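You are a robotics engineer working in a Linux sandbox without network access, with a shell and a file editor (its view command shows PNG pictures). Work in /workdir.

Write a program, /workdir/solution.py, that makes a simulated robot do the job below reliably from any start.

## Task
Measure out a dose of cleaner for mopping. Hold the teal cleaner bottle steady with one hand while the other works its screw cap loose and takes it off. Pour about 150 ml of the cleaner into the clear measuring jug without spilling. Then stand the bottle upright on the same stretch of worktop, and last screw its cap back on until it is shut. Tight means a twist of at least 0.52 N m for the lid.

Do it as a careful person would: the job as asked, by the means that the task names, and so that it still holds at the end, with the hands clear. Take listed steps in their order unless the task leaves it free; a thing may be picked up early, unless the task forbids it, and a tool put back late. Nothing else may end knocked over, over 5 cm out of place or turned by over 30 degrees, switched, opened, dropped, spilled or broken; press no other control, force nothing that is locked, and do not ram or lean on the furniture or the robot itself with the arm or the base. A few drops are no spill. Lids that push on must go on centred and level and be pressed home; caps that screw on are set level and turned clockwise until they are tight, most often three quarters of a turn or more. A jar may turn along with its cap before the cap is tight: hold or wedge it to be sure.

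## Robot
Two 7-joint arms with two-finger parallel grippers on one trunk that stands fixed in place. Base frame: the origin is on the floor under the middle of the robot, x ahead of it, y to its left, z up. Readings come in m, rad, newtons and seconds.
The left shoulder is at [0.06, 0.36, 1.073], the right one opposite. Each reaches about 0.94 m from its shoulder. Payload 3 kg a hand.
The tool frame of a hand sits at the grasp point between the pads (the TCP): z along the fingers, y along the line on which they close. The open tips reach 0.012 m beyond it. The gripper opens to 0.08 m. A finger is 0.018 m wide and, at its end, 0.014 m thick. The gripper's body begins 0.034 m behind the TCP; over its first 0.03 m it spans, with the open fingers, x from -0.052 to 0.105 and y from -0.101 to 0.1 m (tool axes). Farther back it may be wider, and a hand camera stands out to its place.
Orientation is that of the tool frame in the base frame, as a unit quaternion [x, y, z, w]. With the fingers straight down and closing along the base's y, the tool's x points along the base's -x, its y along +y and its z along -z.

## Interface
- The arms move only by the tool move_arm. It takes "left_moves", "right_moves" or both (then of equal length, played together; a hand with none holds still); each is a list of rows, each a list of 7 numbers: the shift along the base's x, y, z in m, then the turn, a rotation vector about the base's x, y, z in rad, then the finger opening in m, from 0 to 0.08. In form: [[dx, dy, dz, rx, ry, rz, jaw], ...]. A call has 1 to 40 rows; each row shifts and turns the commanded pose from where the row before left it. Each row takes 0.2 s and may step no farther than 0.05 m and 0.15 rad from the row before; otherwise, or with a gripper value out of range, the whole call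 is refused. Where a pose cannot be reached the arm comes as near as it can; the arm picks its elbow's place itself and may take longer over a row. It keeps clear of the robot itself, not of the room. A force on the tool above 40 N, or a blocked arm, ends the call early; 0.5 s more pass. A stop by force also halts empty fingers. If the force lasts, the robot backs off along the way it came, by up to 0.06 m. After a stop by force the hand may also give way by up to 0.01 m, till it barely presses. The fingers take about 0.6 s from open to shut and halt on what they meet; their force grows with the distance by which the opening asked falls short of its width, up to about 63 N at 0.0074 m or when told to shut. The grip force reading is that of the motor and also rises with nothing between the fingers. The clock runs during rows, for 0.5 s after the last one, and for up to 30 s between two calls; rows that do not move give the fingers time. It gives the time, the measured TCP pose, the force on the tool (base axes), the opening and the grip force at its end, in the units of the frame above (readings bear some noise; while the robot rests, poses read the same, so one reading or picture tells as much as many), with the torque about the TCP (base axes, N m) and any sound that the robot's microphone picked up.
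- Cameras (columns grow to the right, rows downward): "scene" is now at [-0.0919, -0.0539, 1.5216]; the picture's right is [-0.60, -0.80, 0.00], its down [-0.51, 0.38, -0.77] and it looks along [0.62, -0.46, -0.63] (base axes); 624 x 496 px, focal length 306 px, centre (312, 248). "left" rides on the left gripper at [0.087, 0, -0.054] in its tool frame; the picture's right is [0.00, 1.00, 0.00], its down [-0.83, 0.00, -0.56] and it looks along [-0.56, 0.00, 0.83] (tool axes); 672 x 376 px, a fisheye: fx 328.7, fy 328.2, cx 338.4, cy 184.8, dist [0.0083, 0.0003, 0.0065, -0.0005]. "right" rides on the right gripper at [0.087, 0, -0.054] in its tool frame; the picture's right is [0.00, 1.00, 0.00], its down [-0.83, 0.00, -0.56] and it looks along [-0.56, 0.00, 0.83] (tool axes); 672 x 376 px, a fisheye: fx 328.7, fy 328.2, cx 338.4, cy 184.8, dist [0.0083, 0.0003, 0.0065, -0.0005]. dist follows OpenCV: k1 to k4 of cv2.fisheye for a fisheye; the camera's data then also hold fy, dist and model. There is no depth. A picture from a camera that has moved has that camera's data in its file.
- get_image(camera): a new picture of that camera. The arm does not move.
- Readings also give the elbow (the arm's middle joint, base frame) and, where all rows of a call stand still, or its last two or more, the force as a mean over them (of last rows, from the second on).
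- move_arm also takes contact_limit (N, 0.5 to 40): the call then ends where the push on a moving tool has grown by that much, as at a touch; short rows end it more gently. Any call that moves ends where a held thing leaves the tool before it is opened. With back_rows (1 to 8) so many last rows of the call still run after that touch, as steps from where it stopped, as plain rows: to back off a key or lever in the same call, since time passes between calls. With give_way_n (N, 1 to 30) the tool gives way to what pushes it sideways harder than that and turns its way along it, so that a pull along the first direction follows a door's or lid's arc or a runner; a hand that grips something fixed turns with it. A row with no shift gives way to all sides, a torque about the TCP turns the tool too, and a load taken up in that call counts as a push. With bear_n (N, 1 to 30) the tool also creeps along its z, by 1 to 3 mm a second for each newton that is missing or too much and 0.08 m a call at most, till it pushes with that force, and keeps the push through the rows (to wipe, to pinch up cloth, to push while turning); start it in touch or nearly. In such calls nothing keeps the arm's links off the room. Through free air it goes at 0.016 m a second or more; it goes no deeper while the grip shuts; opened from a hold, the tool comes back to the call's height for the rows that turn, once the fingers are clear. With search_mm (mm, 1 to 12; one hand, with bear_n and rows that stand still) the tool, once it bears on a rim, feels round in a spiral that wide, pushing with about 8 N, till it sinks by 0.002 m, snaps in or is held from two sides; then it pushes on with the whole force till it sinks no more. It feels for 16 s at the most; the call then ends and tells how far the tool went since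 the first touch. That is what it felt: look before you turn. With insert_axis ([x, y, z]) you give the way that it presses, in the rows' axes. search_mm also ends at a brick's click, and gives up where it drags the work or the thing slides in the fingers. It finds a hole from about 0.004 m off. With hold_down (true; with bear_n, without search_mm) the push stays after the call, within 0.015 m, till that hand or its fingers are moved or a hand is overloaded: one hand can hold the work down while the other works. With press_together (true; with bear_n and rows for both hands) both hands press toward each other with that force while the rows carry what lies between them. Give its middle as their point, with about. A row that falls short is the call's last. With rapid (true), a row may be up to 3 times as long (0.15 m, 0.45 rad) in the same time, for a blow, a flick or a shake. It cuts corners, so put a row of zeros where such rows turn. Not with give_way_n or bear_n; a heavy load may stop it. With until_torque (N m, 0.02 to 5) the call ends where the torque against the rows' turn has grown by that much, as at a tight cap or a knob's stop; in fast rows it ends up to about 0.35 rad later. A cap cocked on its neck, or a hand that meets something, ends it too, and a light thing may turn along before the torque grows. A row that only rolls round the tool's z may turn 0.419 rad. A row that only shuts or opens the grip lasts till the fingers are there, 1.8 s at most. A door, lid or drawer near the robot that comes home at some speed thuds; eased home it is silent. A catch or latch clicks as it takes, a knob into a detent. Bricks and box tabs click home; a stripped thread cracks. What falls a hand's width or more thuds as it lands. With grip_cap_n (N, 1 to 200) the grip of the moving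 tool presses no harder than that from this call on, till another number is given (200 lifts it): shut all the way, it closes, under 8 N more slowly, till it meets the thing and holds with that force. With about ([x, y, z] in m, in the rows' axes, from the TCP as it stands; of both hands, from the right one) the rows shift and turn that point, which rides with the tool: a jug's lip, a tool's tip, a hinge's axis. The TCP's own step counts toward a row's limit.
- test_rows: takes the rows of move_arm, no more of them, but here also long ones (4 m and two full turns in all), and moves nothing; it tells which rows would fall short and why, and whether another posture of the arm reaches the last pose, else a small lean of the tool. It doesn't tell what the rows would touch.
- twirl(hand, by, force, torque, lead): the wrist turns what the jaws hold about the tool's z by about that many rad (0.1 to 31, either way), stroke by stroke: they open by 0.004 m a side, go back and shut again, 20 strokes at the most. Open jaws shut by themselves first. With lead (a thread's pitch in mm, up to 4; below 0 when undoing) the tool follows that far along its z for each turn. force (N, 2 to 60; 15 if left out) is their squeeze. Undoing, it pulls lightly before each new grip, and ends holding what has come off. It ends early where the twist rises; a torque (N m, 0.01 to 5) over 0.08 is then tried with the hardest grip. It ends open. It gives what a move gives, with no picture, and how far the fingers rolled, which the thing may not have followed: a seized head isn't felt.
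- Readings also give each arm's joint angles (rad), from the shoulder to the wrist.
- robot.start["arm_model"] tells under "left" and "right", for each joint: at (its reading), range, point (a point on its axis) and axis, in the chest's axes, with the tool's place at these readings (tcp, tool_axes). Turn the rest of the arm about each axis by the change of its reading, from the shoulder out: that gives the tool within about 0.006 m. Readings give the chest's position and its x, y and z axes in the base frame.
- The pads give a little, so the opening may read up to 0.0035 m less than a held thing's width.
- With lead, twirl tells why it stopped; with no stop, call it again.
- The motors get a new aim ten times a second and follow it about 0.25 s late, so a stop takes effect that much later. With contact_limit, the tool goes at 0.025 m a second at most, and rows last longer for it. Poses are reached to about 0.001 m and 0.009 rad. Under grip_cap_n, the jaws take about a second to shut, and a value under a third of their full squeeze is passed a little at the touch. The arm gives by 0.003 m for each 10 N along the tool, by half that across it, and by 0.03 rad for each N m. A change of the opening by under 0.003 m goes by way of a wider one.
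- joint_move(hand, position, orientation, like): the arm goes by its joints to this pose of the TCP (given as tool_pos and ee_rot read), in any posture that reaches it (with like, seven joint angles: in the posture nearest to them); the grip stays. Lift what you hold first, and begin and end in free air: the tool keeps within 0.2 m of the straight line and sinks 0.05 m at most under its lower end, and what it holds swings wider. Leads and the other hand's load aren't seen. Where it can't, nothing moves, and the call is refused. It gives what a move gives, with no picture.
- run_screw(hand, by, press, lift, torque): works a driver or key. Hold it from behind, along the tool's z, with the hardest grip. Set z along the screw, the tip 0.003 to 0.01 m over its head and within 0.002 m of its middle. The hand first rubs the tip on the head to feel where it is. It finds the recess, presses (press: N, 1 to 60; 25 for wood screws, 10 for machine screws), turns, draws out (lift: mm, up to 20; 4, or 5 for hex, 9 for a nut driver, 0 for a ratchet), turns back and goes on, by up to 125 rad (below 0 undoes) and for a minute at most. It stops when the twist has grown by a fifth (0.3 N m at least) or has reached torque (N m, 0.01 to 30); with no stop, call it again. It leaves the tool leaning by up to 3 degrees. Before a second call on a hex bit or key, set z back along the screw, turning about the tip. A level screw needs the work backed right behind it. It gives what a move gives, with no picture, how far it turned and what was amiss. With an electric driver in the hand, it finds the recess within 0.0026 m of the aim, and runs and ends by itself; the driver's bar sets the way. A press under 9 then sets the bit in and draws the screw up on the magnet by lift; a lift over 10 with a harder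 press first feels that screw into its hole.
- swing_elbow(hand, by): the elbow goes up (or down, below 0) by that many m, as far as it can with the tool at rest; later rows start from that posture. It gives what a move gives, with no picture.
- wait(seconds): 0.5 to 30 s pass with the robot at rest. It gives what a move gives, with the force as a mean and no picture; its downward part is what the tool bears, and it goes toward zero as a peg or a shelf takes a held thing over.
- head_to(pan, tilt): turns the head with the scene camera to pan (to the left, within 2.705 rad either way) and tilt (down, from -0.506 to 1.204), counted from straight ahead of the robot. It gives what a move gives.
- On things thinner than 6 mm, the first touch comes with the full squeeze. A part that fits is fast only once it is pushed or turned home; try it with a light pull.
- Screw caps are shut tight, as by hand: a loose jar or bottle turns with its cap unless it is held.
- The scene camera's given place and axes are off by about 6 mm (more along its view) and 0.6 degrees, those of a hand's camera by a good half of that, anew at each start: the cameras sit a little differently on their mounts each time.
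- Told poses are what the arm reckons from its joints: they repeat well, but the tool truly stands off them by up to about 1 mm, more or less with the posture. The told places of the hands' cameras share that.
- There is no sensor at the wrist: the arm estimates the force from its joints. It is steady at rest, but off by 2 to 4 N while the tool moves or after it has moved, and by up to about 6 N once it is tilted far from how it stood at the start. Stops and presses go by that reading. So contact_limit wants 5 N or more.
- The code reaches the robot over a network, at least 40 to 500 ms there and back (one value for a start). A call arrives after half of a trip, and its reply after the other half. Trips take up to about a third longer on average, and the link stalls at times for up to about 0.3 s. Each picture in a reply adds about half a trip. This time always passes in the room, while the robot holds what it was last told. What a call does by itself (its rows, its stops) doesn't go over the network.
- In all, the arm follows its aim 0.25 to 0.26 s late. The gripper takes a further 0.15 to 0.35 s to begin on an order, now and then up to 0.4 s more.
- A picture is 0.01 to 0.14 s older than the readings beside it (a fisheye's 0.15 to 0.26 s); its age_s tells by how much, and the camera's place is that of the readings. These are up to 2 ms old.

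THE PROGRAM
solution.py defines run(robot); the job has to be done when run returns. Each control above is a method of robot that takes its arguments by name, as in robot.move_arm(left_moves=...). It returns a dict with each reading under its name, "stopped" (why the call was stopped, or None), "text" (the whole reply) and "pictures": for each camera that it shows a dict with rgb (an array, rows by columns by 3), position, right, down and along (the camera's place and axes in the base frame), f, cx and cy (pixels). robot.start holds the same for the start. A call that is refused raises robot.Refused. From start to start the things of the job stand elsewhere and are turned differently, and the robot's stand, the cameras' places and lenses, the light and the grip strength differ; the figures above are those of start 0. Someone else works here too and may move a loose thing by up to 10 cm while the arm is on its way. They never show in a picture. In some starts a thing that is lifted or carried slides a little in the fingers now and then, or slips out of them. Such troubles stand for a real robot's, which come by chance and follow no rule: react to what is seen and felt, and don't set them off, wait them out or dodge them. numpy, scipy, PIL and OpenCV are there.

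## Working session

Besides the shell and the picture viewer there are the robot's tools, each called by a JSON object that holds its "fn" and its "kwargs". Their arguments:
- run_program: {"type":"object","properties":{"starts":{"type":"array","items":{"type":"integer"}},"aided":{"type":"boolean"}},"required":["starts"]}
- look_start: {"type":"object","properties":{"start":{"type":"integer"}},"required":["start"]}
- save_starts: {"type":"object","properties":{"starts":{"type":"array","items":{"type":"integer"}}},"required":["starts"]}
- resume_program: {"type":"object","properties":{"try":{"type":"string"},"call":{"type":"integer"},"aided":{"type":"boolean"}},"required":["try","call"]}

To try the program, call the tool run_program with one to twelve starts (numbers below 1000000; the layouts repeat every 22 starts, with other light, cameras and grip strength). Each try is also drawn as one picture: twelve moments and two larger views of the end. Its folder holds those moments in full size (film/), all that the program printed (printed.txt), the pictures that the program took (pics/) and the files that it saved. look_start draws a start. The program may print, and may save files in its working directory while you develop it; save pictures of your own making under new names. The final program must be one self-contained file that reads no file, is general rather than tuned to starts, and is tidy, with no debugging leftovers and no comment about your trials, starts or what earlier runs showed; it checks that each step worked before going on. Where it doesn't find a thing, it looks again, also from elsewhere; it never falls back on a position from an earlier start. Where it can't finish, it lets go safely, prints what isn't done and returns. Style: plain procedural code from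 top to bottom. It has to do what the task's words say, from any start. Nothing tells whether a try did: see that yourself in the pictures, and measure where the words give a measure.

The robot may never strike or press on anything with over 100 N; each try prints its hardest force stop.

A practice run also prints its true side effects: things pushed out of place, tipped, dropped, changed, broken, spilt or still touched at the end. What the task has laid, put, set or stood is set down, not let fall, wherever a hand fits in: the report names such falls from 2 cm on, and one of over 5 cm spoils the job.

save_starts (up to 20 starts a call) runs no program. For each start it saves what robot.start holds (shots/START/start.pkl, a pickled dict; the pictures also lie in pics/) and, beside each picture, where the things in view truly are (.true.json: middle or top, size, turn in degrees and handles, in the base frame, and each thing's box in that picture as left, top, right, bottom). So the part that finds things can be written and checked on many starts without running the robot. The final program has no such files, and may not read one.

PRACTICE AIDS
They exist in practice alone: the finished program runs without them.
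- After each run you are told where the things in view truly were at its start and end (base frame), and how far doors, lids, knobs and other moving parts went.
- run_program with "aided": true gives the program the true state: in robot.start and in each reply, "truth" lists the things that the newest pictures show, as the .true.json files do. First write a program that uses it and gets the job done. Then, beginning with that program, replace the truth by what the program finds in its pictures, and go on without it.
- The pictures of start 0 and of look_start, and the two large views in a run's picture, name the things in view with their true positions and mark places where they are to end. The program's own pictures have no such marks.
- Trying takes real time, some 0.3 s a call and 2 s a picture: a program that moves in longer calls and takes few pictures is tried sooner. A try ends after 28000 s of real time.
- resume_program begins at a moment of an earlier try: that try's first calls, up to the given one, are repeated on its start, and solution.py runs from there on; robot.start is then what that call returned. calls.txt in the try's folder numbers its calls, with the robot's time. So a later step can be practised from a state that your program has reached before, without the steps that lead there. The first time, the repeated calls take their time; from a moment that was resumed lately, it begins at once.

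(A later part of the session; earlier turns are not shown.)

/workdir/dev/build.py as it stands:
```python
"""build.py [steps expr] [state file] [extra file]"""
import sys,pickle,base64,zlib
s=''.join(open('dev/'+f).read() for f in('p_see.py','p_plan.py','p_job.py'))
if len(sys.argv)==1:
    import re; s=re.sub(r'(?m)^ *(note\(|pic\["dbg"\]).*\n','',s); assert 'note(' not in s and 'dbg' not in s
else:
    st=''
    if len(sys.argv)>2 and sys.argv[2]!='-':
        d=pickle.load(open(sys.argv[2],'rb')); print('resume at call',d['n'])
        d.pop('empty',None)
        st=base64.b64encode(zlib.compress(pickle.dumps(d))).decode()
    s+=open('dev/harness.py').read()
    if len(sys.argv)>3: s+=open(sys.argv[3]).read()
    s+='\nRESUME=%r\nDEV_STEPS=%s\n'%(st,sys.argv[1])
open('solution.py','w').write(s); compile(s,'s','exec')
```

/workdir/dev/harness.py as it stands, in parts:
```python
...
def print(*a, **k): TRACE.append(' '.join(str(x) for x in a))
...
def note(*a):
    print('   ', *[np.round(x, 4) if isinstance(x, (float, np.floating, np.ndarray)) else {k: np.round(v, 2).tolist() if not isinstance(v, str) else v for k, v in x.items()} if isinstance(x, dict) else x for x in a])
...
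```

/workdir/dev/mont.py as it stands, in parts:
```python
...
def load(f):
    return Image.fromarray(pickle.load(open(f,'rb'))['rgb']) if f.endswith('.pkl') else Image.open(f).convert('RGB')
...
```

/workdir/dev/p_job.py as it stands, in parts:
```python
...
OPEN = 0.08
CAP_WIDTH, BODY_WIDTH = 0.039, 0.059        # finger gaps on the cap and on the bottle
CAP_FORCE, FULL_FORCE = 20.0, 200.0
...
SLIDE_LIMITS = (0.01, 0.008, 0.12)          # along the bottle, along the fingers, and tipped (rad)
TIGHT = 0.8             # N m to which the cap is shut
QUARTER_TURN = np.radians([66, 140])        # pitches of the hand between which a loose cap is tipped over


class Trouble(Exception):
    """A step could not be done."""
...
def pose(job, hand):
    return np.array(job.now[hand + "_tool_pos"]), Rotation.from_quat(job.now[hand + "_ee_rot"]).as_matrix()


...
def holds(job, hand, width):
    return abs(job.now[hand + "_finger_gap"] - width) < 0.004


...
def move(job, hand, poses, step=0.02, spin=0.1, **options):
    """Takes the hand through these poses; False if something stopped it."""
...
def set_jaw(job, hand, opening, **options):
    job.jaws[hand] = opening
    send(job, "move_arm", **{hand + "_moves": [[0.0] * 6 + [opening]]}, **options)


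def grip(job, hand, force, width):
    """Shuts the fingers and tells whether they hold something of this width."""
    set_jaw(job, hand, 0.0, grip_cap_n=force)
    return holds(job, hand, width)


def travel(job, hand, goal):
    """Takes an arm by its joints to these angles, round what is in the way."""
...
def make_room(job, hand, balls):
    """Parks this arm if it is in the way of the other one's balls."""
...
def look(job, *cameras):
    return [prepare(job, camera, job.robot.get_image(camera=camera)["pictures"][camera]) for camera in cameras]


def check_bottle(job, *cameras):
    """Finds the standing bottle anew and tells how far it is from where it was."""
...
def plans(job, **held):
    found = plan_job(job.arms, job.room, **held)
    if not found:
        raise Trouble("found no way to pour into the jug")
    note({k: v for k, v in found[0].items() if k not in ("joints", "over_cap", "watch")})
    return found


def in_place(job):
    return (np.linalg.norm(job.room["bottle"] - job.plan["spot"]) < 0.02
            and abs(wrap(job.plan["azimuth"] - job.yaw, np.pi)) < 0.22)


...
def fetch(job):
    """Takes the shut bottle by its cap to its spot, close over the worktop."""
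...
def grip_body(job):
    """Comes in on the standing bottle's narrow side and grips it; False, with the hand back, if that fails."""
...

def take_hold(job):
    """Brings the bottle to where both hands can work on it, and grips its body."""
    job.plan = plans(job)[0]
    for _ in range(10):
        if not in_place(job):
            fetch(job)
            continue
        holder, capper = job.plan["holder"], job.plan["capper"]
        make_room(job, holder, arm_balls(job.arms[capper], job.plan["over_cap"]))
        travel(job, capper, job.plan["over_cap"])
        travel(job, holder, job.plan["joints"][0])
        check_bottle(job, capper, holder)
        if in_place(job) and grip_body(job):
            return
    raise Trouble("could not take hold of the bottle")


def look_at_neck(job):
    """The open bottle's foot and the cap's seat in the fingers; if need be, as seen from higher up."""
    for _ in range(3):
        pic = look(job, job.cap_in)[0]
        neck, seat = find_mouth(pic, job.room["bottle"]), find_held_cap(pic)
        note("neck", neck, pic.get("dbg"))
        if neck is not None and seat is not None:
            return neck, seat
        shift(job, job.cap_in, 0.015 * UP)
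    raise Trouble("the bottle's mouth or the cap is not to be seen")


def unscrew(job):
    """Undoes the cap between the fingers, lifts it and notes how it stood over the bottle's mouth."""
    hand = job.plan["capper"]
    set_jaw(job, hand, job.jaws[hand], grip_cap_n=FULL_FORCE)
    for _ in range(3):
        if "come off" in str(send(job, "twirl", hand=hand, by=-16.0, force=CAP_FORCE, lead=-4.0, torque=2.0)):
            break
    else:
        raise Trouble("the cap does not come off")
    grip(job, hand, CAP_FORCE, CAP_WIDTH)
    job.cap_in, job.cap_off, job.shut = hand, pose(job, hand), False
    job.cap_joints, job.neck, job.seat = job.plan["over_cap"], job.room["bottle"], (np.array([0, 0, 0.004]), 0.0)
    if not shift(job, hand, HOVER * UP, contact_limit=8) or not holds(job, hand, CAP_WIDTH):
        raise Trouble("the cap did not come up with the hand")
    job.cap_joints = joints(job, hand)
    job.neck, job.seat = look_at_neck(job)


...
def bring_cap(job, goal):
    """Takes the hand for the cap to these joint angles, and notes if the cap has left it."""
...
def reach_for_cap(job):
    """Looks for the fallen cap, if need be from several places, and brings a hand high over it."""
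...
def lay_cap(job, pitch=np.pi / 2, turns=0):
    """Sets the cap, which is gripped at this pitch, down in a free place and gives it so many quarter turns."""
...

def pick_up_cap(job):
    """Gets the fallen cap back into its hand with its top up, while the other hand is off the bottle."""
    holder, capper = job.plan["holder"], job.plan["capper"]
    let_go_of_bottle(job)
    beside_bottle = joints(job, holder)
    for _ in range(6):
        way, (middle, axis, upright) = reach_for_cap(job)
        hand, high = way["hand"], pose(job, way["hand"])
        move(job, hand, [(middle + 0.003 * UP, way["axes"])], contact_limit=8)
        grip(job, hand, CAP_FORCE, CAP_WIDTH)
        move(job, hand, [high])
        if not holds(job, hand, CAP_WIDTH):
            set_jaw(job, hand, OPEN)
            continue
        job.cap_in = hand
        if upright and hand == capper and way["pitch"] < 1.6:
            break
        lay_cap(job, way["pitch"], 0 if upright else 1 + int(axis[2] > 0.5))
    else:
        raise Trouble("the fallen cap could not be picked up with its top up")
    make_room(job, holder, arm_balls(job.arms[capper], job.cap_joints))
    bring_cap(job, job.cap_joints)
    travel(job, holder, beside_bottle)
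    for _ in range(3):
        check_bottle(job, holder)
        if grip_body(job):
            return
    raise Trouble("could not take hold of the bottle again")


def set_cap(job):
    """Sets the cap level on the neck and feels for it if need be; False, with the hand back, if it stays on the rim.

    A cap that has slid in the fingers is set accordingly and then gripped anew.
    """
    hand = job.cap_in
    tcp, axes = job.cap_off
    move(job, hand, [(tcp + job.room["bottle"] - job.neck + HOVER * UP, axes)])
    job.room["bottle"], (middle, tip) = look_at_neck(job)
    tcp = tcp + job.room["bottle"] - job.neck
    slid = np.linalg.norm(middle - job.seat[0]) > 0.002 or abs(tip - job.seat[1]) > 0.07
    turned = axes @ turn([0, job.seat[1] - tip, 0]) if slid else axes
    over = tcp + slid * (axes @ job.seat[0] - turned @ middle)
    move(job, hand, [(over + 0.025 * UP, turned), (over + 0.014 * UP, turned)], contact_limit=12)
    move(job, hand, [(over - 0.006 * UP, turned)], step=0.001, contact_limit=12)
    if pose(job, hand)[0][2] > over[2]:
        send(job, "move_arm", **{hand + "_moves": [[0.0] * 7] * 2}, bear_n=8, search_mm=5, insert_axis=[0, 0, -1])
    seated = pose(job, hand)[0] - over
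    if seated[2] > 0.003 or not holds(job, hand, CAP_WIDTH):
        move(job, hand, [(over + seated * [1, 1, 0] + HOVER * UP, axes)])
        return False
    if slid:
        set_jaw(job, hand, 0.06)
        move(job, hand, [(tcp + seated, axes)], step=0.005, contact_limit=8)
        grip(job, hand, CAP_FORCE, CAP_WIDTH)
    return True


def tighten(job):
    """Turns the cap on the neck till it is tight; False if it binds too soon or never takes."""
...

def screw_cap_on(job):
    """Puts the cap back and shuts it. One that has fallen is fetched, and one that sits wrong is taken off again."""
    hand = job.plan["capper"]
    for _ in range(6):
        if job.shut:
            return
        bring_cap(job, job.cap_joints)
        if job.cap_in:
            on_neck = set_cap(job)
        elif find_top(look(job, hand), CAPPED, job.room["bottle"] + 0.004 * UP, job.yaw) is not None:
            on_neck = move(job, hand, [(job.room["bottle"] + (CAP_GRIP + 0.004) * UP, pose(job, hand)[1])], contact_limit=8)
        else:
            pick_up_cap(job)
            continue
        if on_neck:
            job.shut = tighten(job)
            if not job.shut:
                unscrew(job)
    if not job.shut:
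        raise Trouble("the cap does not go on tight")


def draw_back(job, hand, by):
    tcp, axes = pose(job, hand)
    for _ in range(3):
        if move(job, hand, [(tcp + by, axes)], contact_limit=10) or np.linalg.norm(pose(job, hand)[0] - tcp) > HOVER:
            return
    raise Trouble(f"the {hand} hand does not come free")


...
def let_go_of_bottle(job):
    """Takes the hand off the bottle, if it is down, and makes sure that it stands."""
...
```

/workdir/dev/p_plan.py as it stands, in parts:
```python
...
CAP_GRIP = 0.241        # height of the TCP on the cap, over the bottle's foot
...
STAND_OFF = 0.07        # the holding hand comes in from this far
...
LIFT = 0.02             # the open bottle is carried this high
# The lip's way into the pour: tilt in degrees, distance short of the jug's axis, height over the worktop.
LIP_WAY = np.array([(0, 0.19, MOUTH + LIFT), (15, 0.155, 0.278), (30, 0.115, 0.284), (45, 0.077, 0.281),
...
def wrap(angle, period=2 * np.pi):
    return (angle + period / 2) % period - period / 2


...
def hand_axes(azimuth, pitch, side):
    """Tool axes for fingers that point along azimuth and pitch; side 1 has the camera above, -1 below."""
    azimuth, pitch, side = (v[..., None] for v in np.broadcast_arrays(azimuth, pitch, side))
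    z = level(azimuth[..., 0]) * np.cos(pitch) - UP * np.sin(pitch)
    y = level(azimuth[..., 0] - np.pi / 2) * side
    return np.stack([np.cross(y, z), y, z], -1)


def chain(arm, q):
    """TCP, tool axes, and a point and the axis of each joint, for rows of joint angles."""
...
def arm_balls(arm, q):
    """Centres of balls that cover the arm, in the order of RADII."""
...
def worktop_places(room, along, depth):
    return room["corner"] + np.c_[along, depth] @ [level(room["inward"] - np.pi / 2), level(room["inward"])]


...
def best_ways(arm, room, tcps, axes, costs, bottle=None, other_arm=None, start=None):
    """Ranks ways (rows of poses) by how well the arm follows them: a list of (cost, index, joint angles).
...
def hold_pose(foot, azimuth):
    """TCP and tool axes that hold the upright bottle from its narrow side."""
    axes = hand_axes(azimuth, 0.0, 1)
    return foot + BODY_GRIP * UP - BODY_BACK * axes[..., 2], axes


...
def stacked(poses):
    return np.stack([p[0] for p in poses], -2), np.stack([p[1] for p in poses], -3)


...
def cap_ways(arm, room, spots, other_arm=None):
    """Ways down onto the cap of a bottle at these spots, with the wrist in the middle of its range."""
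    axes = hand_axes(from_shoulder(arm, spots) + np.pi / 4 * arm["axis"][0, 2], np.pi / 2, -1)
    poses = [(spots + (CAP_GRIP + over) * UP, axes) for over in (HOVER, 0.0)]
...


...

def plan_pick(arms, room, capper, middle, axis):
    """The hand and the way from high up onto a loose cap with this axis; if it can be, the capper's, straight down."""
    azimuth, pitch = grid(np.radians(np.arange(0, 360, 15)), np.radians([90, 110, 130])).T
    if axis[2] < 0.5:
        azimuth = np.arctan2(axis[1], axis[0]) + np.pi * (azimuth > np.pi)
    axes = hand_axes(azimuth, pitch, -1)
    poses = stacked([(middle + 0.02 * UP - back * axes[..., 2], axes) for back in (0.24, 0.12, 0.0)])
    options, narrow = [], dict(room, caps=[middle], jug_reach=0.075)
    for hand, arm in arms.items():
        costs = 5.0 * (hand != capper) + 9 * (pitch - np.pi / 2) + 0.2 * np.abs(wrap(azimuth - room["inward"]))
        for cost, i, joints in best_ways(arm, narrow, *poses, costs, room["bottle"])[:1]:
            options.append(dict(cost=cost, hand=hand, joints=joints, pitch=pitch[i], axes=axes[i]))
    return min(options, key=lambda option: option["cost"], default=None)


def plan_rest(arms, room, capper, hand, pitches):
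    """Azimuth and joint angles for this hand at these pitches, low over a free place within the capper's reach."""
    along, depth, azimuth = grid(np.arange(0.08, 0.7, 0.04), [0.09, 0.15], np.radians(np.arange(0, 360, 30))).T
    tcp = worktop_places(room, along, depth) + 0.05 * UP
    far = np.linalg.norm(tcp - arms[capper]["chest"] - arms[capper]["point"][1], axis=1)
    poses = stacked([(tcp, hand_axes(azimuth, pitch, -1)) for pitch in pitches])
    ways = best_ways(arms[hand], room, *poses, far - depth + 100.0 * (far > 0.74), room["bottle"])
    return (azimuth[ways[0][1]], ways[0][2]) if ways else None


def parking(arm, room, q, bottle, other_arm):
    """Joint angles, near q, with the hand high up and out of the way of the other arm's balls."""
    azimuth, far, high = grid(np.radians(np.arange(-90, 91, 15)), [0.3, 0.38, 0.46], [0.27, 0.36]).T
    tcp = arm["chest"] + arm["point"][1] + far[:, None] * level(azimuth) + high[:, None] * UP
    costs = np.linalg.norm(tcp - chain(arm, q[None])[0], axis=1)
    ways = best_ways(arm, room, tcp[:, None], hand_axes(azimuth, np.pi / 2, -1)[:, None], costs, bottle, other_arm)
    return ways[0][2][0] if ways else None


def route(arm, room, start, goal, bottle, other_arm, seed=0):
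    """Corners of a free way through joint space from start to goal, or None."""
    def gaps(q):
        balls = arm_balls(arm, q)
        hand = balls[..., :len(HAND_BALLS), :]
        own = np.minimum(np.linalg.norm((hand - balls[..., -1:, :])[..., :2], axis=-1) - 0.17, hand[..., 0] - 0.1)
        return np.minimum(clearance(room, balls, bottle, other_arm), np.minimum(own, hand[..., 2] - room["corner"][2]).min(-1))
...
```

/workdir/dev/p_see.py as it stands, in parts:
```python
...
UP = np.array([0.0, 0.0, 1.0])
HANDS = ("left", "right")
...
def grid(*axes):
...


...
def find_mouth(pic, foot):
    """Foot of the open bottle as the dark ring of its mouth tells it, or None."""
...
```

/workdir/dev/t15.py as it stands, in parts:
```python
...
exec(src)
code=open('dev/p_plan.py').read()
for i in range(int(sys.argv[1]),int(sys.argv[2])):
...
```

```bash
cd /workdir; grep -B22 "done measure_out" runs/032_start221/trace.txt | cut -c1-170; sed -n '262,284p' runs/032_start221/calls.txt; grep -c "test" runs/032_start221/trace.txt; grep -c test runs/032_start221/calls.txt
```

```text
#225 move_arm splash<pour<measure_out t603.4 r [0.5778, 0.0733, 1.1128] F [-3.2, -2.5, -4.5] Tz 0.32 g 0.0582  |c [0.603 0.057 1.124] y180 t55
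#226 pic left pour<measure_out 
    jug [ 0.5963 -0.1018  0.9095] 1.1864 [ 0.5963 -0.1018  0.9095] 1.1864 0.5727
    POUR 82.8892 152.623
#227 pic right held_pose<slid_badly<pour<measure_out 
    slid [-0.0003  0.001  -0.0149]
#228 move_arm carry<stand_bottle<measure_out t609.9 r [0.5757, 0.1032, 1.0355] F [-2.0, -0.3, -5.5] Tz 0.22 g 0.0582  |c [0.601 0.103 1.054] y179 t1
#229 pic right held_pose<slid_badly<stand_bottle<measure_out  |c [0.601 0.103 1.055] y179 t1
    slid [-0.0001  0.0004  0.001 ]
#230 move_arm carry<stand_bottle<measure_out t612.5 r [0.5921, 0.1401, 1.0348] F [-1.8, 0.2, -5.1] Tz 0.12 g 0.0582  |c [0.618 0.139 1.054] y179 t1
#231 pic right held_pose<slid_badly<stand_bottle<measure_out 
    slid [ 0.0004 -0.0002  0.0145]
#232 move_arm shift<set_down<stand_bottle t617.8 r [0.5918, 0.1406, 1.0146] F [-3.3, -0.8, -0.4] Tz 0.3 g 0.0582 ('stopped', "stopped in row 21 (right hand): the force on
#233 move_arm set_jaw<stand_bottle<measure_out t619.1 r [0.5918, 0.1407, 1.0147] F [-3.5, -1.8, 3.6] Tz 0.34 g 0.08 
#234 wait grip_anew<stand_bottle<measure_out t620.9 
#235 move_arm shift<grip_anew<stand_bottle t622.6 r [0.5215, 0.1396, 1.0145] F [-2.4, -0.9, 1.4] Tz 0.25 g 0.08 
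#236 pic right check_bottle<grip_anew<stand_bottle<measure_out 
    bottle [0.618  0.1378 0.9095] 171.2908 0.0104
#237 move_arm grip_body<grip_anew<stand_bottle t624.0 r [0.5204, 0.1403, 1.0145] F [-2.7, -1.6, 2.2] Tz 0.23 g 0.08 
#238 move_arm grip_body<grip_anew<stand_bottle t627.7 r [0.5897, 0.141, 1.0142] F [-3.9, 0.0, 2.1] Tz 0.0 g 0.08 
#239 move_arm set_jaw<grip<grip_body<grip_anew t629.7 r [0.5899, 0.1406, 1.0139] F [-3.6, -0.1, 3.0] Tz 0.01 g 0.0579 
#240 pic right held_pose<grip_body<grip_anew<stand_bottle 
=== done measure_out at call 240
262 612.7 s get_image
263 617.8 s move_arm
264 619.1 s move_arm
265 620.9 s wait
266 622.6 s move_arm
267 622.8 s get_image
268 624.0 s move_arm
269 627.7 s move_arm
270 629.7 s move_arm
271 629.9 s get_image
272 633.1 s joint_move
273 634.8 s joint_move
274 636.7 s joint_move
275 638.4 s joint_move
276 640.0 s joint_move
277 640.2 s get_image
278 641.7 s move_arm
279 646.2 s move_arm
280 646.4 s get_image
281 646.7 s get_image
282 647.1 s get_image
283 647.5 s get_image
284 647.8 s get_image
4
6
```

```bash
cd /workdir; python3 - <<'EOF'
import pickle
for c in pickle.load(open('runs/033_start221/calls.pkl','rb')):
    print(c['n'],c['name'],c['t'],c['left_tool_pos'],c['left_finger_gap'],c['right_tool_pos'],c['right_wrist_force'],c['right_finger_gap'],c['stopped'])
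    if c['name']=='twirl': print(c['text'])
EOF
```

```text
241 joint_move 630.0 [0.7321, 0.0305, 1.2578] 0.08 [0.5898, 0.141, 1.0373] [-2.8, -0.8, 3.0] 0.0589 None
242 joint_move 631.7 [0.6804, 0.02, 1.3239] 0.08 [0.5898, 0.1411, 1.0373] [-3.3, -1.2, 2.2] 0.0589 None
243 joint_move 633.6 [0.6395, 0.056, 1.3654] 0.08 [0.5898, 0.1411, 1.0373] [-2.5, -0.8, 2.5] 0.0589 None
244 joint_move 635.3 [0.6306, 0.0955, 1.2813] 0.08 [0.5898, 0.1411, 1.0373] [-2.2, -1.4, 2.3] 0.0589 None
245 joint_move 636.9 [0.6078, 0.1416, 1.2059] 0.08 [0.5898, 0.1411, 1.0373] [-2.3, -0.1, 3.3] 0.0589 None
247 move_arm 640.4 [0.6078, 0.1405, 1.1542] 0.08 [0.5898, 0.141, 1.0373] [-2.0, 0.1, 2.5] 0.0589 None
248 move_arm 641.3 [0.6078, 0.1405, 1.1543] 0.08 [0.5898, 0.141, 1.0373] [-2.2, 0.2, 2.4] 0.0589 None
249 twirl 678.6 [0.6139, 0.1404, 1.1554] 0.051 [0.5902, 0.1413, 1.0367] [-2.3, -1.0, 1.5] 0.0587 the twist at the wrist rose to the torque asked for
t: 678.6
left_tool_pos: [0.6139, 0.1404, 1.1554]
left_ee_rot: [0.936, 0.351, 0.003, -0.003]
left_wrist_force: [-1.3, -2.0, -1.2]
left_mean force: [-1.39, -1.52, -1.37]
left_torque: [0.17, -0.15, 0.05]
left_finger_gap: 0.051
left_gripper_force: 0.0
left_joint angles: [0.073, 0.112, 0.325, 1.717, -0.044, 1.319, -2.018]
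left_elbow: [0.1701, 0.3259, 1.3778]
right_tool_pos: [0.5902, 0.1413, 1.0367]
right_ee_rot: [0.702, -0.003, 0.712, 0.0]
right_wrist_force: [-2.3, -1.0, 1.5]
right_mean force: [-1.81, -1.5, 1.44]
right_torque: [0.06, 0.31, 0.42]
right_finger_gap: 0.0587
right_gripper_force: 66.1
right_joint angles: [1.428, 0.559, -0.567, 1.85, -1.887, 0.955, -0.602]
right_elbow: [0.136, -0.142, 1.3039]
chest position: [0.0001, -0.0, 1.0728]
chest axes: [[1.0, 0.0, -0.0001], [0.0, 1.0, 0.0], [0.0001, 0.0, 1.0]]
head pan, tilt: [0.227, 0.686]
fingers rolled: 6.824
strokes: 4
stopped: the twist at the wrist rose to the torque asked for
250 move_arm 680.0 [0.6141, 0.1404, 1.1553] 0.0499 [0.5902, 0.1413, 1.0367] [-2.7, -0.6, 1.4] 0.0587 None
251 move_arm 681.3 [0.6142, 0.1404, 1.1553] 0.0639 [0.5902, 0.1413, 1.0367] [-2.9, -0.3, 1.3] 0.0587 None
252 move_arm 682.6 [0.6142, 0.1405, 1.1552] 0.08 [0.5902, 0.1413, 1.0367] [-2.8, -0.2, 1.4] 0.0587 None
253 move_arm 686.2 [0.6141, 0.1399, 1.2254] 0.08 [0.5902, 0.1412, 1.0367] [-3.5, -0.1, 2.3] 0.0587 None
254 move_arm 687.5 [0.614, 0.1399, 1.2254] 0.08 [0.5902, 0.1412, 1.0368] [-3.2, -0.7, 2.3] 0.0796 None
255 move_arm 692.0 [0.614, 0.1399, 1.2254] 0.08 [0.4995, 0.1414, 1.0355] [-1.3, -0.7, 1.9] 0.0796 None
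```

View /workdir/runs/033_start221/film.png

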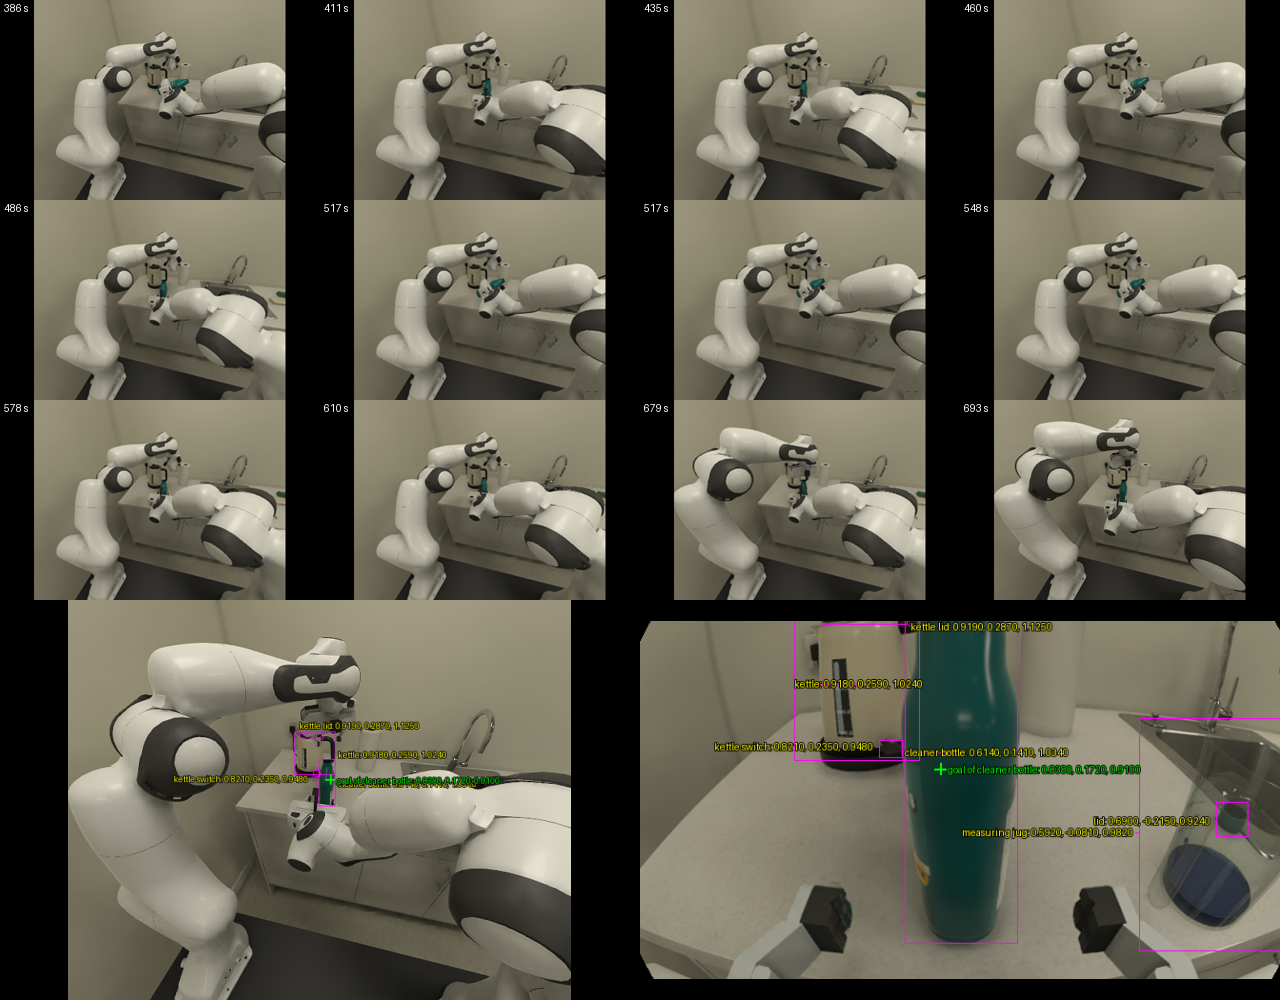

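```bash
cd /workdir; python3 - <<'EOF'
s=open('dev/p_job.py').read()
old=s[s.index('def screw_cap_on('):s.index('def draw_back(')]
new='''def cap_on_neck(job):
    """Tells whether the lost cap has fallen onto the neck; if so, the hand over it has gripped it."""
    hand = job.plan["capper"]
    tcp, axes = pose(job, hand)
    if find_mouth(look(job, hand)[0], job.room["bottle"]) is None:
        if move(job, hand, [(job.room["bottle"] + (CAP_GRIP + 0.004) * UP, axes)], contact_limit=8):
            if grip(job, hand, CAP_FORCE, CAP_WIDTH):
                return True
        set_jaw(job, hand, OPEN)
        move(job, hand, [(tcp, axes)])
    return False


def screw_cap_on(job):
    """Puts the cap back and shuts it. One that has fallen is fetched, and one that sits wrong is taken off again."""
    for _ in range(6):
        if job.shut:
            return
        bring_cap(job, job.cap_joints)
        if set_cap(job) if job.cap_in else cap_on_neck(job):
            job.shut = tighten(job)
            if not job.shut:
                unscrew(job)
        elif not job.cap_in:
            pick_up_cap(job)
    if not job.shut:
        raise Trouble("the cap does not go on tight")


'''
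s=s.replace(old,new)
open('dev/p_job.py','w').write(s)
EOF
python3 dev/build.py '[screw_cap_on, let_go_of_cap, let_go_of_bottle]' runs/032_start221/state_measure_out.pkl
```

```text
resume at call 240
```

{"fn": "resume_program", "kwargs": {"try": "032_start221", "call": 271, "aided": true}}

```text
start 221: the program ran to its end; ended at 676 s after 23 calls; force stops 0; side effects: floor cleaner/cap is still touched; picture: runs/034_start221/film.png
truly, at the start (base frame, m): cleaner bottle middle [0.597, 0.348, 1.034], turned -119.0 degrees; measuring jug middle [0.592, -0.081, 0.982], turned 106.0 degrees; left tea point worktop top [0.838, 0.172, 0.91], turned -90.0 degrees; lid middle [0.597, 0.348, 1.149], turned -119.0 degrees
truly, at the end (base frame, m): cleaner bottle middle [0.612, 0.141, 1.034], turned 179.0 degrees; measuring jug middle [0.592, -0.081, 0.982], turned 106.0 degrees; left tea point worktop top [0.838, 0.172, 0.91], turned -90.0 degrees; lid middle [0.689, -0.218, 1.18], turned -112.0 degrees; kettle switch middle [0.821, 0.235, 0.948], turned to 0.0 degrees (shut 0.0, open 14.0); kettle lid middle [0.919, 0.287, 1.125], turned to -0.0 degrees (shut 0.0, open 82.0); kettle middle [0.918, 0.259, 1.024], turned -90.0 degrees; kitchen roll middle [1.008, -0.018, 1.025], turned -180.0 degrees; tap spout middle [1.0, -0.5, 1.182], turned to 0.0 degrees (shut 0.0, open 60.0); kettle base middle [0.918, 0.29, 0.921], turned -90.0 degrees
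truly, parts that move: kettle switch turns from 0 (shut) to 14 (open) degrees: 0 at the start, 0 to 0 on the way, 0 at the end; kettle lid turns from 0 (shut) to 82 (open) degrees: -0 at the start, -0 to -0 on the way, -0 at the end; tap spout turns from 0 (shut) to 60 (open) degrees: 0 at the start, 0 to 0 on the way, 0 at the end
ml [] | Could not screw cap on: there is no place for the cap.
```

```bash
cd /workdir; cat runs/034_start221/trace.txt | grep -v " jm " | cut -c1-250
```

```text
#246 pic left cap_on_neck<screw_cap_on 
#247 move_arm set_jaw<let_go_of_bottle<pick_up_cap<screw_cap_on t639.4 r [0.5897, 0.141, 1.037] F [-2.0, -0.7, 2.6] Tz 0.29 g 0.08 
#248 move_arm draw_back<let_go_of_bottle<pick_up_cap t643.9 r [0.4997, 0.1415, 1.0355] F [-1.4, -0.3, 1.7] Tz 0.15 g 0.08 
#249 pic left check_bottle<let_go_of_bottle<pick_up_cap<screw_cap_on 
#250 pic right check_bottle<let_go_of_bottle<pick_up_cap<screw_cap_on 
    bottle [0.6108 0.1407 0.9095] 0.6017 0.0028
#251 pic scene reach_for_cap<pick_up_cap<screw_cap_on 
#252 pic left reach_for_cap<pick_up_cap<screw_cap_on 
#253 pic right reach_for_cap<pick_up_cap<screw_cap_on 
    cap None
    pick right 6.182 1.5708
#257 pic right reach_for_cap<pick_up_cap<screw_cap_on 
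    cap (array([ 0.6887, -0.2173,  0.9242]), array([0., 0., 1.]), np.False_)
    pick right 5.8596 1.5708
#260 pic right reach_for_cap<pick_up_cap<screw_cap_on 
#261 move_arm pick_up_cap<screw_cap_on t668.0 r [0.6886, -0.2149, 0.9274] F [0.8, -1.2, 0.7] Tz -0.08 g 0.08 
#262 move_arm set_jaw<grip<pick_up_cap<screw_cap_on t672.1 r [0.6886, -0.2149, 0.9274] F [0.8, -1.8, 0.3] Tz -0.05 g 0.0387  |l [ 0.689 -0.216  0.924] y-112 t175
#263 move_arm pick_up_cap<screw_cap_on t675.6 r [0.6883, -0.2178, 1.183] F [1.3, -1.4, 0.3] Tz -0.15 g 0.0387  |l [ 0.689 -0.218  1.18 ] y-112 t175
Could not screw cap on: there is no place for the cap.
```

```bash
cd /workdir; cat > dev/t17.py <<'EOF'
exec(open('/workdir/dev/lib.py').read())
for f in sorted(glob.glob('runs/0[23][60]_*/state_take_cap_off.pkl')):
    J=pickle.load(open(f,'rb')); room=J['room']; arms=J['arms']; c=J['plan']['capper']; h=J['plan']['holder']; o=f[5:17]+' capper '+c
    for hand,pitches in ((h,[np.pi/2]),(h,[np.radians(130)]),(c,[np.pi/2,*QUARTER_TURN]),(c,[np.radians(130),*QUARTER_TURN])):
        r=plan_rest(arms,room,c,hand,pitches)
        o+=' | '+('NONE' if r is None else '%s az%d'%(np.round(chain(arms[hand],r[1][:1])[0][0,:2],2),np.degrees(r[0])))
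    print(o,'bottle',np.round(room['bottle'][:2],2),'jug',np.round(room['jug'][:2],2),flush=True)
EOF
time python3 dev/t17.py
```

```text
020_start10/ capper left | NONE | NONE | [0.67 0.38] az59 | [0.67 0.38] az59 bottle [0.66 0.19] jug [ 0.74 -0.1 ]
020_start11/ capper left | NONE | [0.62 0.29] az180 | [0.62 0.37] az59 | [0.62 0.37] az59 bottle [0.61 0.09] jug [ 0.65 -0.19]
020_start12/ capper right | NONE | NONE | NONE | NONE bottle [0.61 0.04] jug [ 0.7  -0.22]
020_start13/ capper left | NONE | [0.62 0.34] az210 | [0.62 0.42] az59 | [0.62 0.42] az59 bottle [0.61 0.17] jug [ 0.67 -0.08]
020_start14/ capper left | NONE | [0.61 0.29] az180 | NONE | [0.61 0.37] az59 bottle [0.6  0.09] jug [ 0.6  -0.18]
020_start15/ capper left | [0.62 0.17] az330 | [0.62 0.25] az180 | [0.62 0.33] az300 | [0.62 0.33] az300 bottle [ 0.6  -0.02] jug [ 0.72 -0.22]
020_start16/ capper right | [ 0.62 -0.19] az239 | [ 0.62 -0.19] az210 | [ 0.62 -0.19] az300 | [ 0.62 -0.19] az330 bottle [ 0.61 -0.02] jug [ 0.9  -0.16]
020_start9/s capper left | [0.68 0.1 ] az239 | NONE | [0.62 0.42] az59 | [0.62 0.42] az59 bottle [0.61 0.22] jug [ 0.63 -0.07]
026_start108 capper right | [ 0.62 -0.15] az29 | [ 0.62 -0.23] az180 | NONE | NONE bottle [0.61 0.03] jug [ 0.79 -0.11]
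026_start201 capper right | NONE | [ 0.68 -0.23] az180 | NONE | NONE bottle [ 0.66 -0.02] jug [ 0.82 -0.14]
026_start202 capper right | NONE | NONE | NONE | NONE bottle [0.66 0.04] jug [ 0.71 -0.16]
026_start203 capper right | [ 0.62 -0.18] az29 | [ 0.62 -0.18] az180 | NONE | NONE bottle [0.61 0.08] jug [ 0.74 -0.07]
026_start204 capper left | NONE | [0.66 0.24] az180 | [0.66 0.36] az59 | [0.66 0.36] az59 bottle [0.65 0.05] jug [ 0.77 -0.09]
026_start205 capper left | NONE | [0.62 0.31] az210 | [0.62 0.43] az90 | [0.62 0.43] az59 bottle [0.61 0.12] jug [ 0.63 -0.08]
026_start206 capper right | NONE | NONE | NONE | NONE bottle [0.61 0.03] jug [ 0.63 -0.17]
026_start207 capper left | NONE | [0.62 0.33] az210 | [0.62 0.41] az59 | [0.62 0.41] az59 bottle [0.6  0.13] jug [ 0.63 -0.08]
026_start208 capper left | NONE | [0.67 0.25] az180 | [0.67 0.37] az59 | [0.67 0.37] az59 bottle [0.7  0.12] jug [ 0.74 -0.1 ]
026_start209 capper right | NONE | NONE | NONE | NONE bottle [0.61 0.03] jug [ 0.65 -0.19]
026_start210 capper right | [0.62 0.1 ] az239 | [0.62 0.1 ] az90 | NONE | NONE bottle [ 0.61 -0.03] jug [ 0.7  -0.22]
026_start211 capper right | NONE | NONE | NONE | NONE bottle [0.61 0.11] jug [ 0.68 -0.09]
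030_start207 capper left | NONE | [0.62 0.33] az210 | [0.62 0.41] az59 | [0.62 0.41] az59 bottle [0.6  0.13] jug [ 0.63 -0.08]
030_start212 capper right | NONE | NONE | NONE | NONE bottle [0.61 0.06] jug [ 0.61 -0.17]
030_start213 capper right | [0.62 0.1 ] az239 | [0.62 0.1 ] az59 | NONE | NONE bottle [ 0.61 -0.04] jug [ 0.73 -0.22]
030_start214 capper right | [0.62 0.05] az330 | [ 0.62 -0.19] az180 | [0.62 0.09] az150 | [0.62 0.09] az150 bottle [ 0.69 -0.08] jug [ 0.89 -0.16]
030_start215 capper right | [0.62 0.05] az330 | [ 0.62 -0.23] az180 | [0.62 0.09] az150 | [0.62 0.09] az150 bottle [ 0.7  -0.09] jug [ 0.86 -0.23]
030_start216 capper right | NONE | NONE | NONE | NONE bottle [0.6  0.02] jug [ 0.75 -0.13]
030_start217 capper left | NONE | [0.62 0.34] az210 | [0.62 0.42] az59 | [0.62 0.42] az59 bottle [0.61 0.14] jug [ 0.71 -0.03]
030_start218 capper right | [ 0.62 -0.15] az29 | [ 0.62 -0.23] az180 | NONE | NONE bottle [0.62 0.03] jug [ 0.8  -0.11]
030_start219 capper right | NONE | NONE | NONE | NONE bottle [0.61 0.08] jug [ 0.6  -0.14]
030_start220 capper right | NONE | [ 0.73 -0.21] az150 | [ 0.27 -0.6 ] az239 | [ 0.27 -0.6 ] az239 bottle [ 0.55 -0.3 ] jug [ 0.49 -0.53]
030_start221 capper left | NONE | [0.62 0.32] az210 | [0.62 0.44] az59 | [0.62 0.44] az59 bottle [0.61 0.14] jug [ 0.59 -0.09]
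030_start222 capper left | NONE | [0.62 0.15] az180 | [0.62 0.43] az59 | [0.62 0.43] az59 bottle [0.69 0.22] jug [ 0.7  -0.02]
real	0m3.252s
user	0m3.334s
sys	0m0.052s
```

```bash
cd /workdir; python3 - <<'EOF'
p=open('dev/p_plan.py').read()
old=p[p.index('def plan_pick('):p.index('def parking(')]
new='''def plan_pick(arms, room, capper, middle, axis):
    """The hand and the way from high up onto a loose cap: the capper straight down, or the other one leaning."""
    azimuth, pitch = grid(np.radians(np.arange(0, 360, 15)), np.radians([90, 110, 130])).T
    if axis[2] < 0.5:
        azimuth = np.arctan2(axis[1], axis[0]) + np.pi * (azimuth > np.pi)
    axes = hand_axes(azimuth, pitch, -1)
    poses = stacked([(middle + 0.02 * UP - back * axes[..., 2], axes) for back in (0.24, 0.12, 0.0)])
    options, narrow = [], dict(room, caps=[middle], jug_reach=0.075)
    for hand, arm in arms.items():
        costs = 9 * (pitch - pitch.min()) if hand == capper else 9 * (1 + pitch.max() - pitch)
        costs += 0.2 * np.abs(wrap(azimuth - room["inward"]))
        for cost, i, joints in best_ways(arm, narrow, *poses, costs, room["bottle"])[:1]:
            options.append(dict(cost=cost, hand=hand, joints=joints, pitch=pitch[i], axes=axes[i]))
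    return min(options, key=lambda option: option["cost"], default=None)


def plan_rest(arms, room, capper, hand, pitches):
    """Azimuth and joint angles for this hand at these pitches, low over a free place within the capper's reach."""
    along, depth, azimuth = grid(np.arange(0.08, 0.7, 0.03), [0.07, 0.11, 0.16], np.radians(np.arange(0, 360, 20))).T
    tcp = worktop_places(room, along, depth) + 0.05 * UP
    far = np.linalg.norm(tcp - arms[capper]["chest"] - arms[capper]["point"][1], axis=1)
    poses = stacked([(tcp, hand_axes(azimuth, pitch, -1)) for pitch in pitches])
    ways = best_ways(arms[hand], room, *poses, far - 3 * depth + 100.0 * (far > 0.74), room["bottle"])
    return (azimuth[ways[0][1]], ways[0][2]) if ways else None


def plan_shutting(arms, room, yaw):
    """The hands for shutting the bottle where it stands; if it can be, with a capper that has room to tip a cap."""
    tcp, axes = hold_pose(room["bottle"], yaw + np.array([0, np.pi]))
    poses = stacked([(tcp - STAND_OFF * axes[..., 2], axes), (tcp, axes)])
    options = []
    for holder, capper in (HANDS, HANDS[::-1]):
        for cost, _, joints in best_ways(arms[holder], room, *poses, np.zeros(2))[:1]:
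            cost += 20.0 * (plan_rest(arms, room, capper, capper, [np.pi / 2, *QUARTER_TURN]) is None)
            for more, _, over in cap_ways(arms[capper], room, room["bottle"][None], arm_balls(arms[holder], joints))[:1]:
                options.append(dict(cost=cost + more, holder=holder, capper=capper, joints=joints, over_cap=over[0]))
    return min(options, key=lambda option: option["cost"], default=None)


'''
p=p.replace(old,new)
p=p.replace('''# The lip's way''','''QUARTER_TURN = np.radians([66, 140])        # pitches of the hand between which it tips a loose cap over
# The lip's way''')
open('dev/p_plan.py','w').write(p)
s=open('dev/p_job.py').read()
s=s.replace('''QUARTER_TURN = np.radians([66, 140])        # pitches of the hand between which a loose cap is tipped over
''','')
open('dev/p_job.py','w').write(s)
EOF
cat > dev/t17.py <<'EOF'
exec(open('/workdir/dev/lib.py').read())
for f in sorted(glob.glob('runs/0[23][60]_*/state_take_cap_off.pkl'))[8:]:
    J=pickle.load(open(f,'rb')); room=J['room']; arms=J['arms']; c=J['plan']['capper']; o=f[5:17]+' was '+c
    P=plan_shutting(arms,room,J['yaw'])
    if P is None: print(o,'NO PLAN'); continue
    c,h=P['capper'],P['holder']; o+=' now %s %.1f'%(c,P['cost'])
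    for hand,pitches in ((h,[np.pi/2]),(h,[np.radians(110)]),(h,[np.radians(130)]),(c,[np.pi/2,*QUARTER_TURN])):
        r=plan_rest(arms,room,c,hand,pitches)
        o+=' | '+('NONE' if r is None else '%s az%d'%(np.round(chain(arms[hand],r[1][:1])[0][0,:2],2),np.degrees(r[0])))
    ok=[]
    for m in worktop_places(room,*grid(np.arange(0.05,0.8,0.12),[0.06,0.18,0.3]).T)+0.012*UP:
        if np.linalg.norm((m-room['jug'])[:2])<0.07 or np.linalg.norm((m-room['bottle'])[:2])<0.06: ok.append(' '); continue
        w=plan_pick(arms,room,c,m,UP); ok.append('-' if w is None else ('Ccc' if w['hand']==c else 'hhH')[int(round((np.degrees(w['pitch'])-90)/20))])
    print(o,' '.join(''.join(ok[k::3]) for k in range(3)),flush=True)
EOF
time python3 dev/t17.py
```

```text
026_start108 was right now right 0.2 | [ 0.6  -0.17] az20 | [ 0.6  -0.23] az160 | [ 0.64 -0.23] az180 | [ 0.6  -0.23] az320 Hcc CCC Hcc--cC HHH- -c
026_start201 was right now left 2.5 | [0.65 0.13] az300 | [0.69 0.16] az200 | [0.69 0.19] az180 | [0.69 0.37] az80 CCC- cc CCCc--H cccc--H
026_start202 was right now left 1.2 | [0.65 0.17] az300 | [0.65 0.23] az220 | [0.65 0.26] az200 | [0.69 0.35] az80 CCC --c CCC-- H cccc--H
026_start203 was right now left 2.2 | [0.6  0.21] az140 | [0.6  0.27] az200 | [0.64 0.27] az180 | [0.64 0.36] az80 CCC cCc CCC- -c ccc---H
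026_start204 was left now left 0.2 | [0.64 0.18] az300 | [0.64 0.24] az220 | [0.64 0.27] az200 | [0.68 0.36] az80 CCc Ccc CCc- -H ccc--HH
026_start205 was left now left 0.6 | NONE | [0.6  0.31] az220 | [0.6  0.31] az200 | [0.64 0.4 ] az80 CCc  -c CCc---H ccc--HH
026_start206 was right now left 0.8 | [0.6 0.2] az140 | [0.64 0.23] az200 | [0.64 0.26] az180 | [0.64 0.35] az80 CCC - c CCC---H ccc-hhH
026_start207 was left now left 0.5 | NONE | [0.6  0.29] az220 | [0.6  0.32] az200 | [0.64 0.41] az80 CC-  -c CCc---H ccc--HH
026_start208 was left now left 0.2 | NONE | [0.65 0.22] az160 | [0.65 0.31] az220 | [0.69 0.37] az59 CC-c-cc CC-- -H cc---HH
026_start209 was right now left 0.9 | [0.6  0.19] az140 | [0.64 0.22] az180 | [0.64 0.25] az180 | [0.64 0.37] az80 CCC - c CCC-- H ccc---H
026_start210 was right now left 2.0 | [0.64 0.13] az300 | [0.69 0.16] az180 | [0.69 0.19] az180 | [0.64 0.19] az59 CC --cH CC-- HH ccch-HH
026_start211 was right now left 2.2 | NONE | [0.6 0.3] az220 | [0.6 0.3] az180 | [0.64 0.42] az80 CCc --c CCc- -H ccc---H
030_start207 was left now left 0.5 | NONE | [0.6  0.29] az220 | [0.6  0.32] az200 | [0.64 0.41] az80 CC-  -c CCc---H ccc--HH
030_start212 was right now left 0.9 | [0.6  0.19] az300 | [0.6  0.25] az220 | [0.64 0.25] az180 | [0.64 0.37] az80 CCc - H CCc-h-H ccc-hhH
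030_start213 was right now right 20.5 | [0.6  0.12] az239 | [0.6  0.12] az40 | [0.6  0.09] az40 | NONE HccC CC HHcc--  HHHH---
030_start214 was right now right 0.2 | [0.64 0.05] az300 | [ 0.6  -0.19] az180 | [ 0.64 -0.19] az200 | [0.6  0.08] az160 HccCCCC HHcc -C HHHc- c
030_start215 was right now right 0.3 | [0.64 0.04] az300 | [ 0.6  -0.22] az180 | [ 0.64 -0.23] az180 | [0.6  0.08] az160 HccCCCC Hccc cC HHHH- -
030_start216 was right now right 20.5 | [ 0.6  -0.18] az20 | NONE | [ 0.59 -0.09] az200 | NONE Hcc- CC HHcH- C HHHH--c
030_start217 was left now left 0.3 | NONE | [0.6 0.3] az220 | [0.6  0.33] az200 | [0.64 0.42] az80 CC- cCc CCc- -c ccc--HH
030_start218 was right now right 0.3 | [ 0.6  -0.17] az20 | [ 0.6  -0.23] az160 | [ 0.64 -0.23] az180 | [ 0.6  -0.23] az320 Hcc CCC HcH--cC HHH- -c
030_start219 was right now left 0.8 | [0.6  0.21] az140 | [0.6  0.27] az220 | [0.64 0.27] az180 | [0.64 0.36] az80 CCC - H CCC-h-H ccc--hH
030_start220 was right now right 0.9 | NONE | [ 0.67 -0.16] az180 | [ 0.63 -0.2 ] az80 | [ 0.29 -0.62] az239 Cc CCCC c--  CC --C--CC
030_start221 was left now left 0.4 | NONE | [0.6 0.3] az220 | [0.6  0.33] az200 | [0.64 0.42] az80 CCC - H CCC---H ccc--hH
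030_start222 was left now left 0.4 | [0.6  0.14] az80 | [0.6  0.14] az180 | [0.6  0.32] az200 | [0.64 0.41] az80 CCCC-Cc CC - -c cc----H
real	0m29.504s
user	0m29.604s
sys	0m0.035s
```

```bash
cd /workdir; python3 - <<'EOF'
s=open('dev/p_job.py').read()
def swap(a,b,new):
    global s
    i=s.index(a); j=s.index(b,i); s=s[:i]+new+s[j:]
swap('def take_hold(','def look_at_neck(','''def close_in(job):
    """Brings one hand over the bottle and the other one beside it, and finds it anew."""
    holder, capper = job.plan["holder"], job.plan["capper"]
    make_room(job, holder, arm_balls(job.arms[capper], job.plan["over_cap"]))
    travel(job, capper, job.plan["over_cap"])
    travel(job, holder, job.plan["joints"][0])
    check_bottle(job, capper, holder)


def take_hold(job):
    """Brings the bottle to where both hands can work on it, and grips its body."""
    job.plan = plans(job)[0]
    for _ in range(10):
        if not in_place(job):
            fetch(job)
            continue
        close_in(job)
        if in_place(job) and grip_body(job):
            return
    raise Trouble("could not take hold of the bottle")


''')
s=s.replace('''job.room["bottle"], (np.array([0, 0, 0.004]), 0.0)''','''job.room["bottle"], SEAT''')
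s=s.replace('''TIGHT = 0.8 ''','''SEAT = np.array([0.0, 0.0, 0.004]), 0.0     # middle (tool axes) and tip of a cap that is gripped squarely
TIGHT = 0.8 ''')
swap('def pick_up_cap(','def set_cap(','''def pick_up_cap(job):
    """Gets the fallen cap into the capper's hand with its top up; it is handed on and tipped over as need be."""
    for _ in range(7):
        way, (middle, axis, upright) = reach_for_cap(job)
        hand, high = way["hand"], pose(job, way["hand"])
        move(job, hand, [(middle + 0.003 * UP, way["axes"])], contact_limit=8)
        grip(job, hand, CAP_FORCE, CAP_WIDTH)
        move(job, hand, [high])
        if not holds(job, hand, CAP_WIDTH):
            set_jaw(job, hand, OPEN)
            continue
        job.cap_in, mine = hand, hand == job.plan["capper"]
        if mine and upright and way["pitch"] < 1.6:
            return
        lay_cap(job, way["pitch"], 1 + int(axis[2] > 0.5) if mine and not upright else 0)
    raise Trouble("the fallen cap could not be picked up with its top up")


def recover_cap(job):
    """Lets go of the bottle, picks the cap up with the hand that is better placed, and holds the bottle again."""
    let_go_of_bottle(job)
    job.plan = plan_shutting(job.arms, job.room, job.yaw)
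    if job.plan is None:
        raise Trouble("the bottle is out of reach")
    note("shutting", job.plan["capper"], job.plan["cost"])
    pick_up_cap(job)
    for _ in range(3):
        close_in(job)
        if grip_body(job):
            job.cap_joints, job.neck, job.seat = job.plan["over_cap"], job.room["bottle"], SEAT
            job.cap_off = np.r_[job.neck[:2], job.cap_off[0][2]], pose(job, job.plan["capper"])[1]
            return
    raise Trouble("could not take hold of the bottle again")


''')
s=s.replace('''        elif not job.cap_in:
            pick_up_cap(job)''','''        elif not job.cap_in:
            recover_cap(job)''')
s=s.replace('''    job.plan = plan_shutting(job.arms, job.room, job.yaw)
    if job.plan is None:
        raise Trouble("the bottle is out of reach")
''','''    plan = plan_shutting(job.arms, job.room, job.yaw)
    if plan is None:
        raise Trouble("the bottle is out of reach")
    job.plan = plan
''')
open('dev/p_job.py','w').write(s)
EOF
python3 dev/build.py '[screw_cap_on, let_go_of_cap, let_go_of_bottle]' runs/032_start221/state_measure_out.pkl
```

```text
resume at call 240
```

{"fn": "resume_program", "kwargs": {"try": "032_start221", "call": 271, "aided": true}}

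```text
start 221: the program ran to its end; ended at 1078 s after 171 calls; force stops 0; side effects: none; picture: runs/035_start221/film.png
truly, at the start (base frame, m): cleaner bottle middle [0.597, 0.348, 1.034], turned -119.0 degrees; measuring jug middle [0.592, -0.081, 0.982], turned 106.0 degrees; left tea point worktop top [0.838, 0.172, 0.91], turned -90.0 degrees; lid middle [0.597, 0.348, 1.149], turned -119.0 degrees
truly, at the end (base frame, m): cleaner bottle middle [0.612, 0.141, 1.034], turned 179.0 degrees; measuring jug middle [0.592, -0.081, 0.982], turned 106.0 degrees; left tea point worktop top [0.838, 0.172, 0.91], turned -90.0 degrees; lid middle [0.641, 0.405, 0.922], turned -53.0 degrees; kettle switch middle [0.821, 0.235, 0.948], turned to 0.0 degrees (shut 0.0, open 14.0); kettle middle [0.918, 0.259, 1.024], turned -90.0 degrees; kettle lid middle [0.919, 0.287, 1.125], turned to -0.0 degrees (shut 0.0, open 82.0); kettle base middle [0.918, 0.29, 0.921], turned -90.0 degrees
truly, parts that move: kettle switch turns from 0 (shut) to 14 (open) degrees: 0 at the start, 0 to 0 on the way, 0 at the end; kettle lid turns from 0 (shut) to 82 (open) degrees: -0 at the start, -0 to -0 on the way, -0 at the end; tap spout turns from 0 (shut) to 60 (open) degrees: 0 at the start, 0 to 0 on the way, 0 at the end; tea point cupboard door turns from 0 (shut) to 94 (open) degrees: 0 at the start, 0 to 0 on the way, 0 at the end
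ml [] | Could not screw cap on: the fallen cap could not be picked up with its top up.
```

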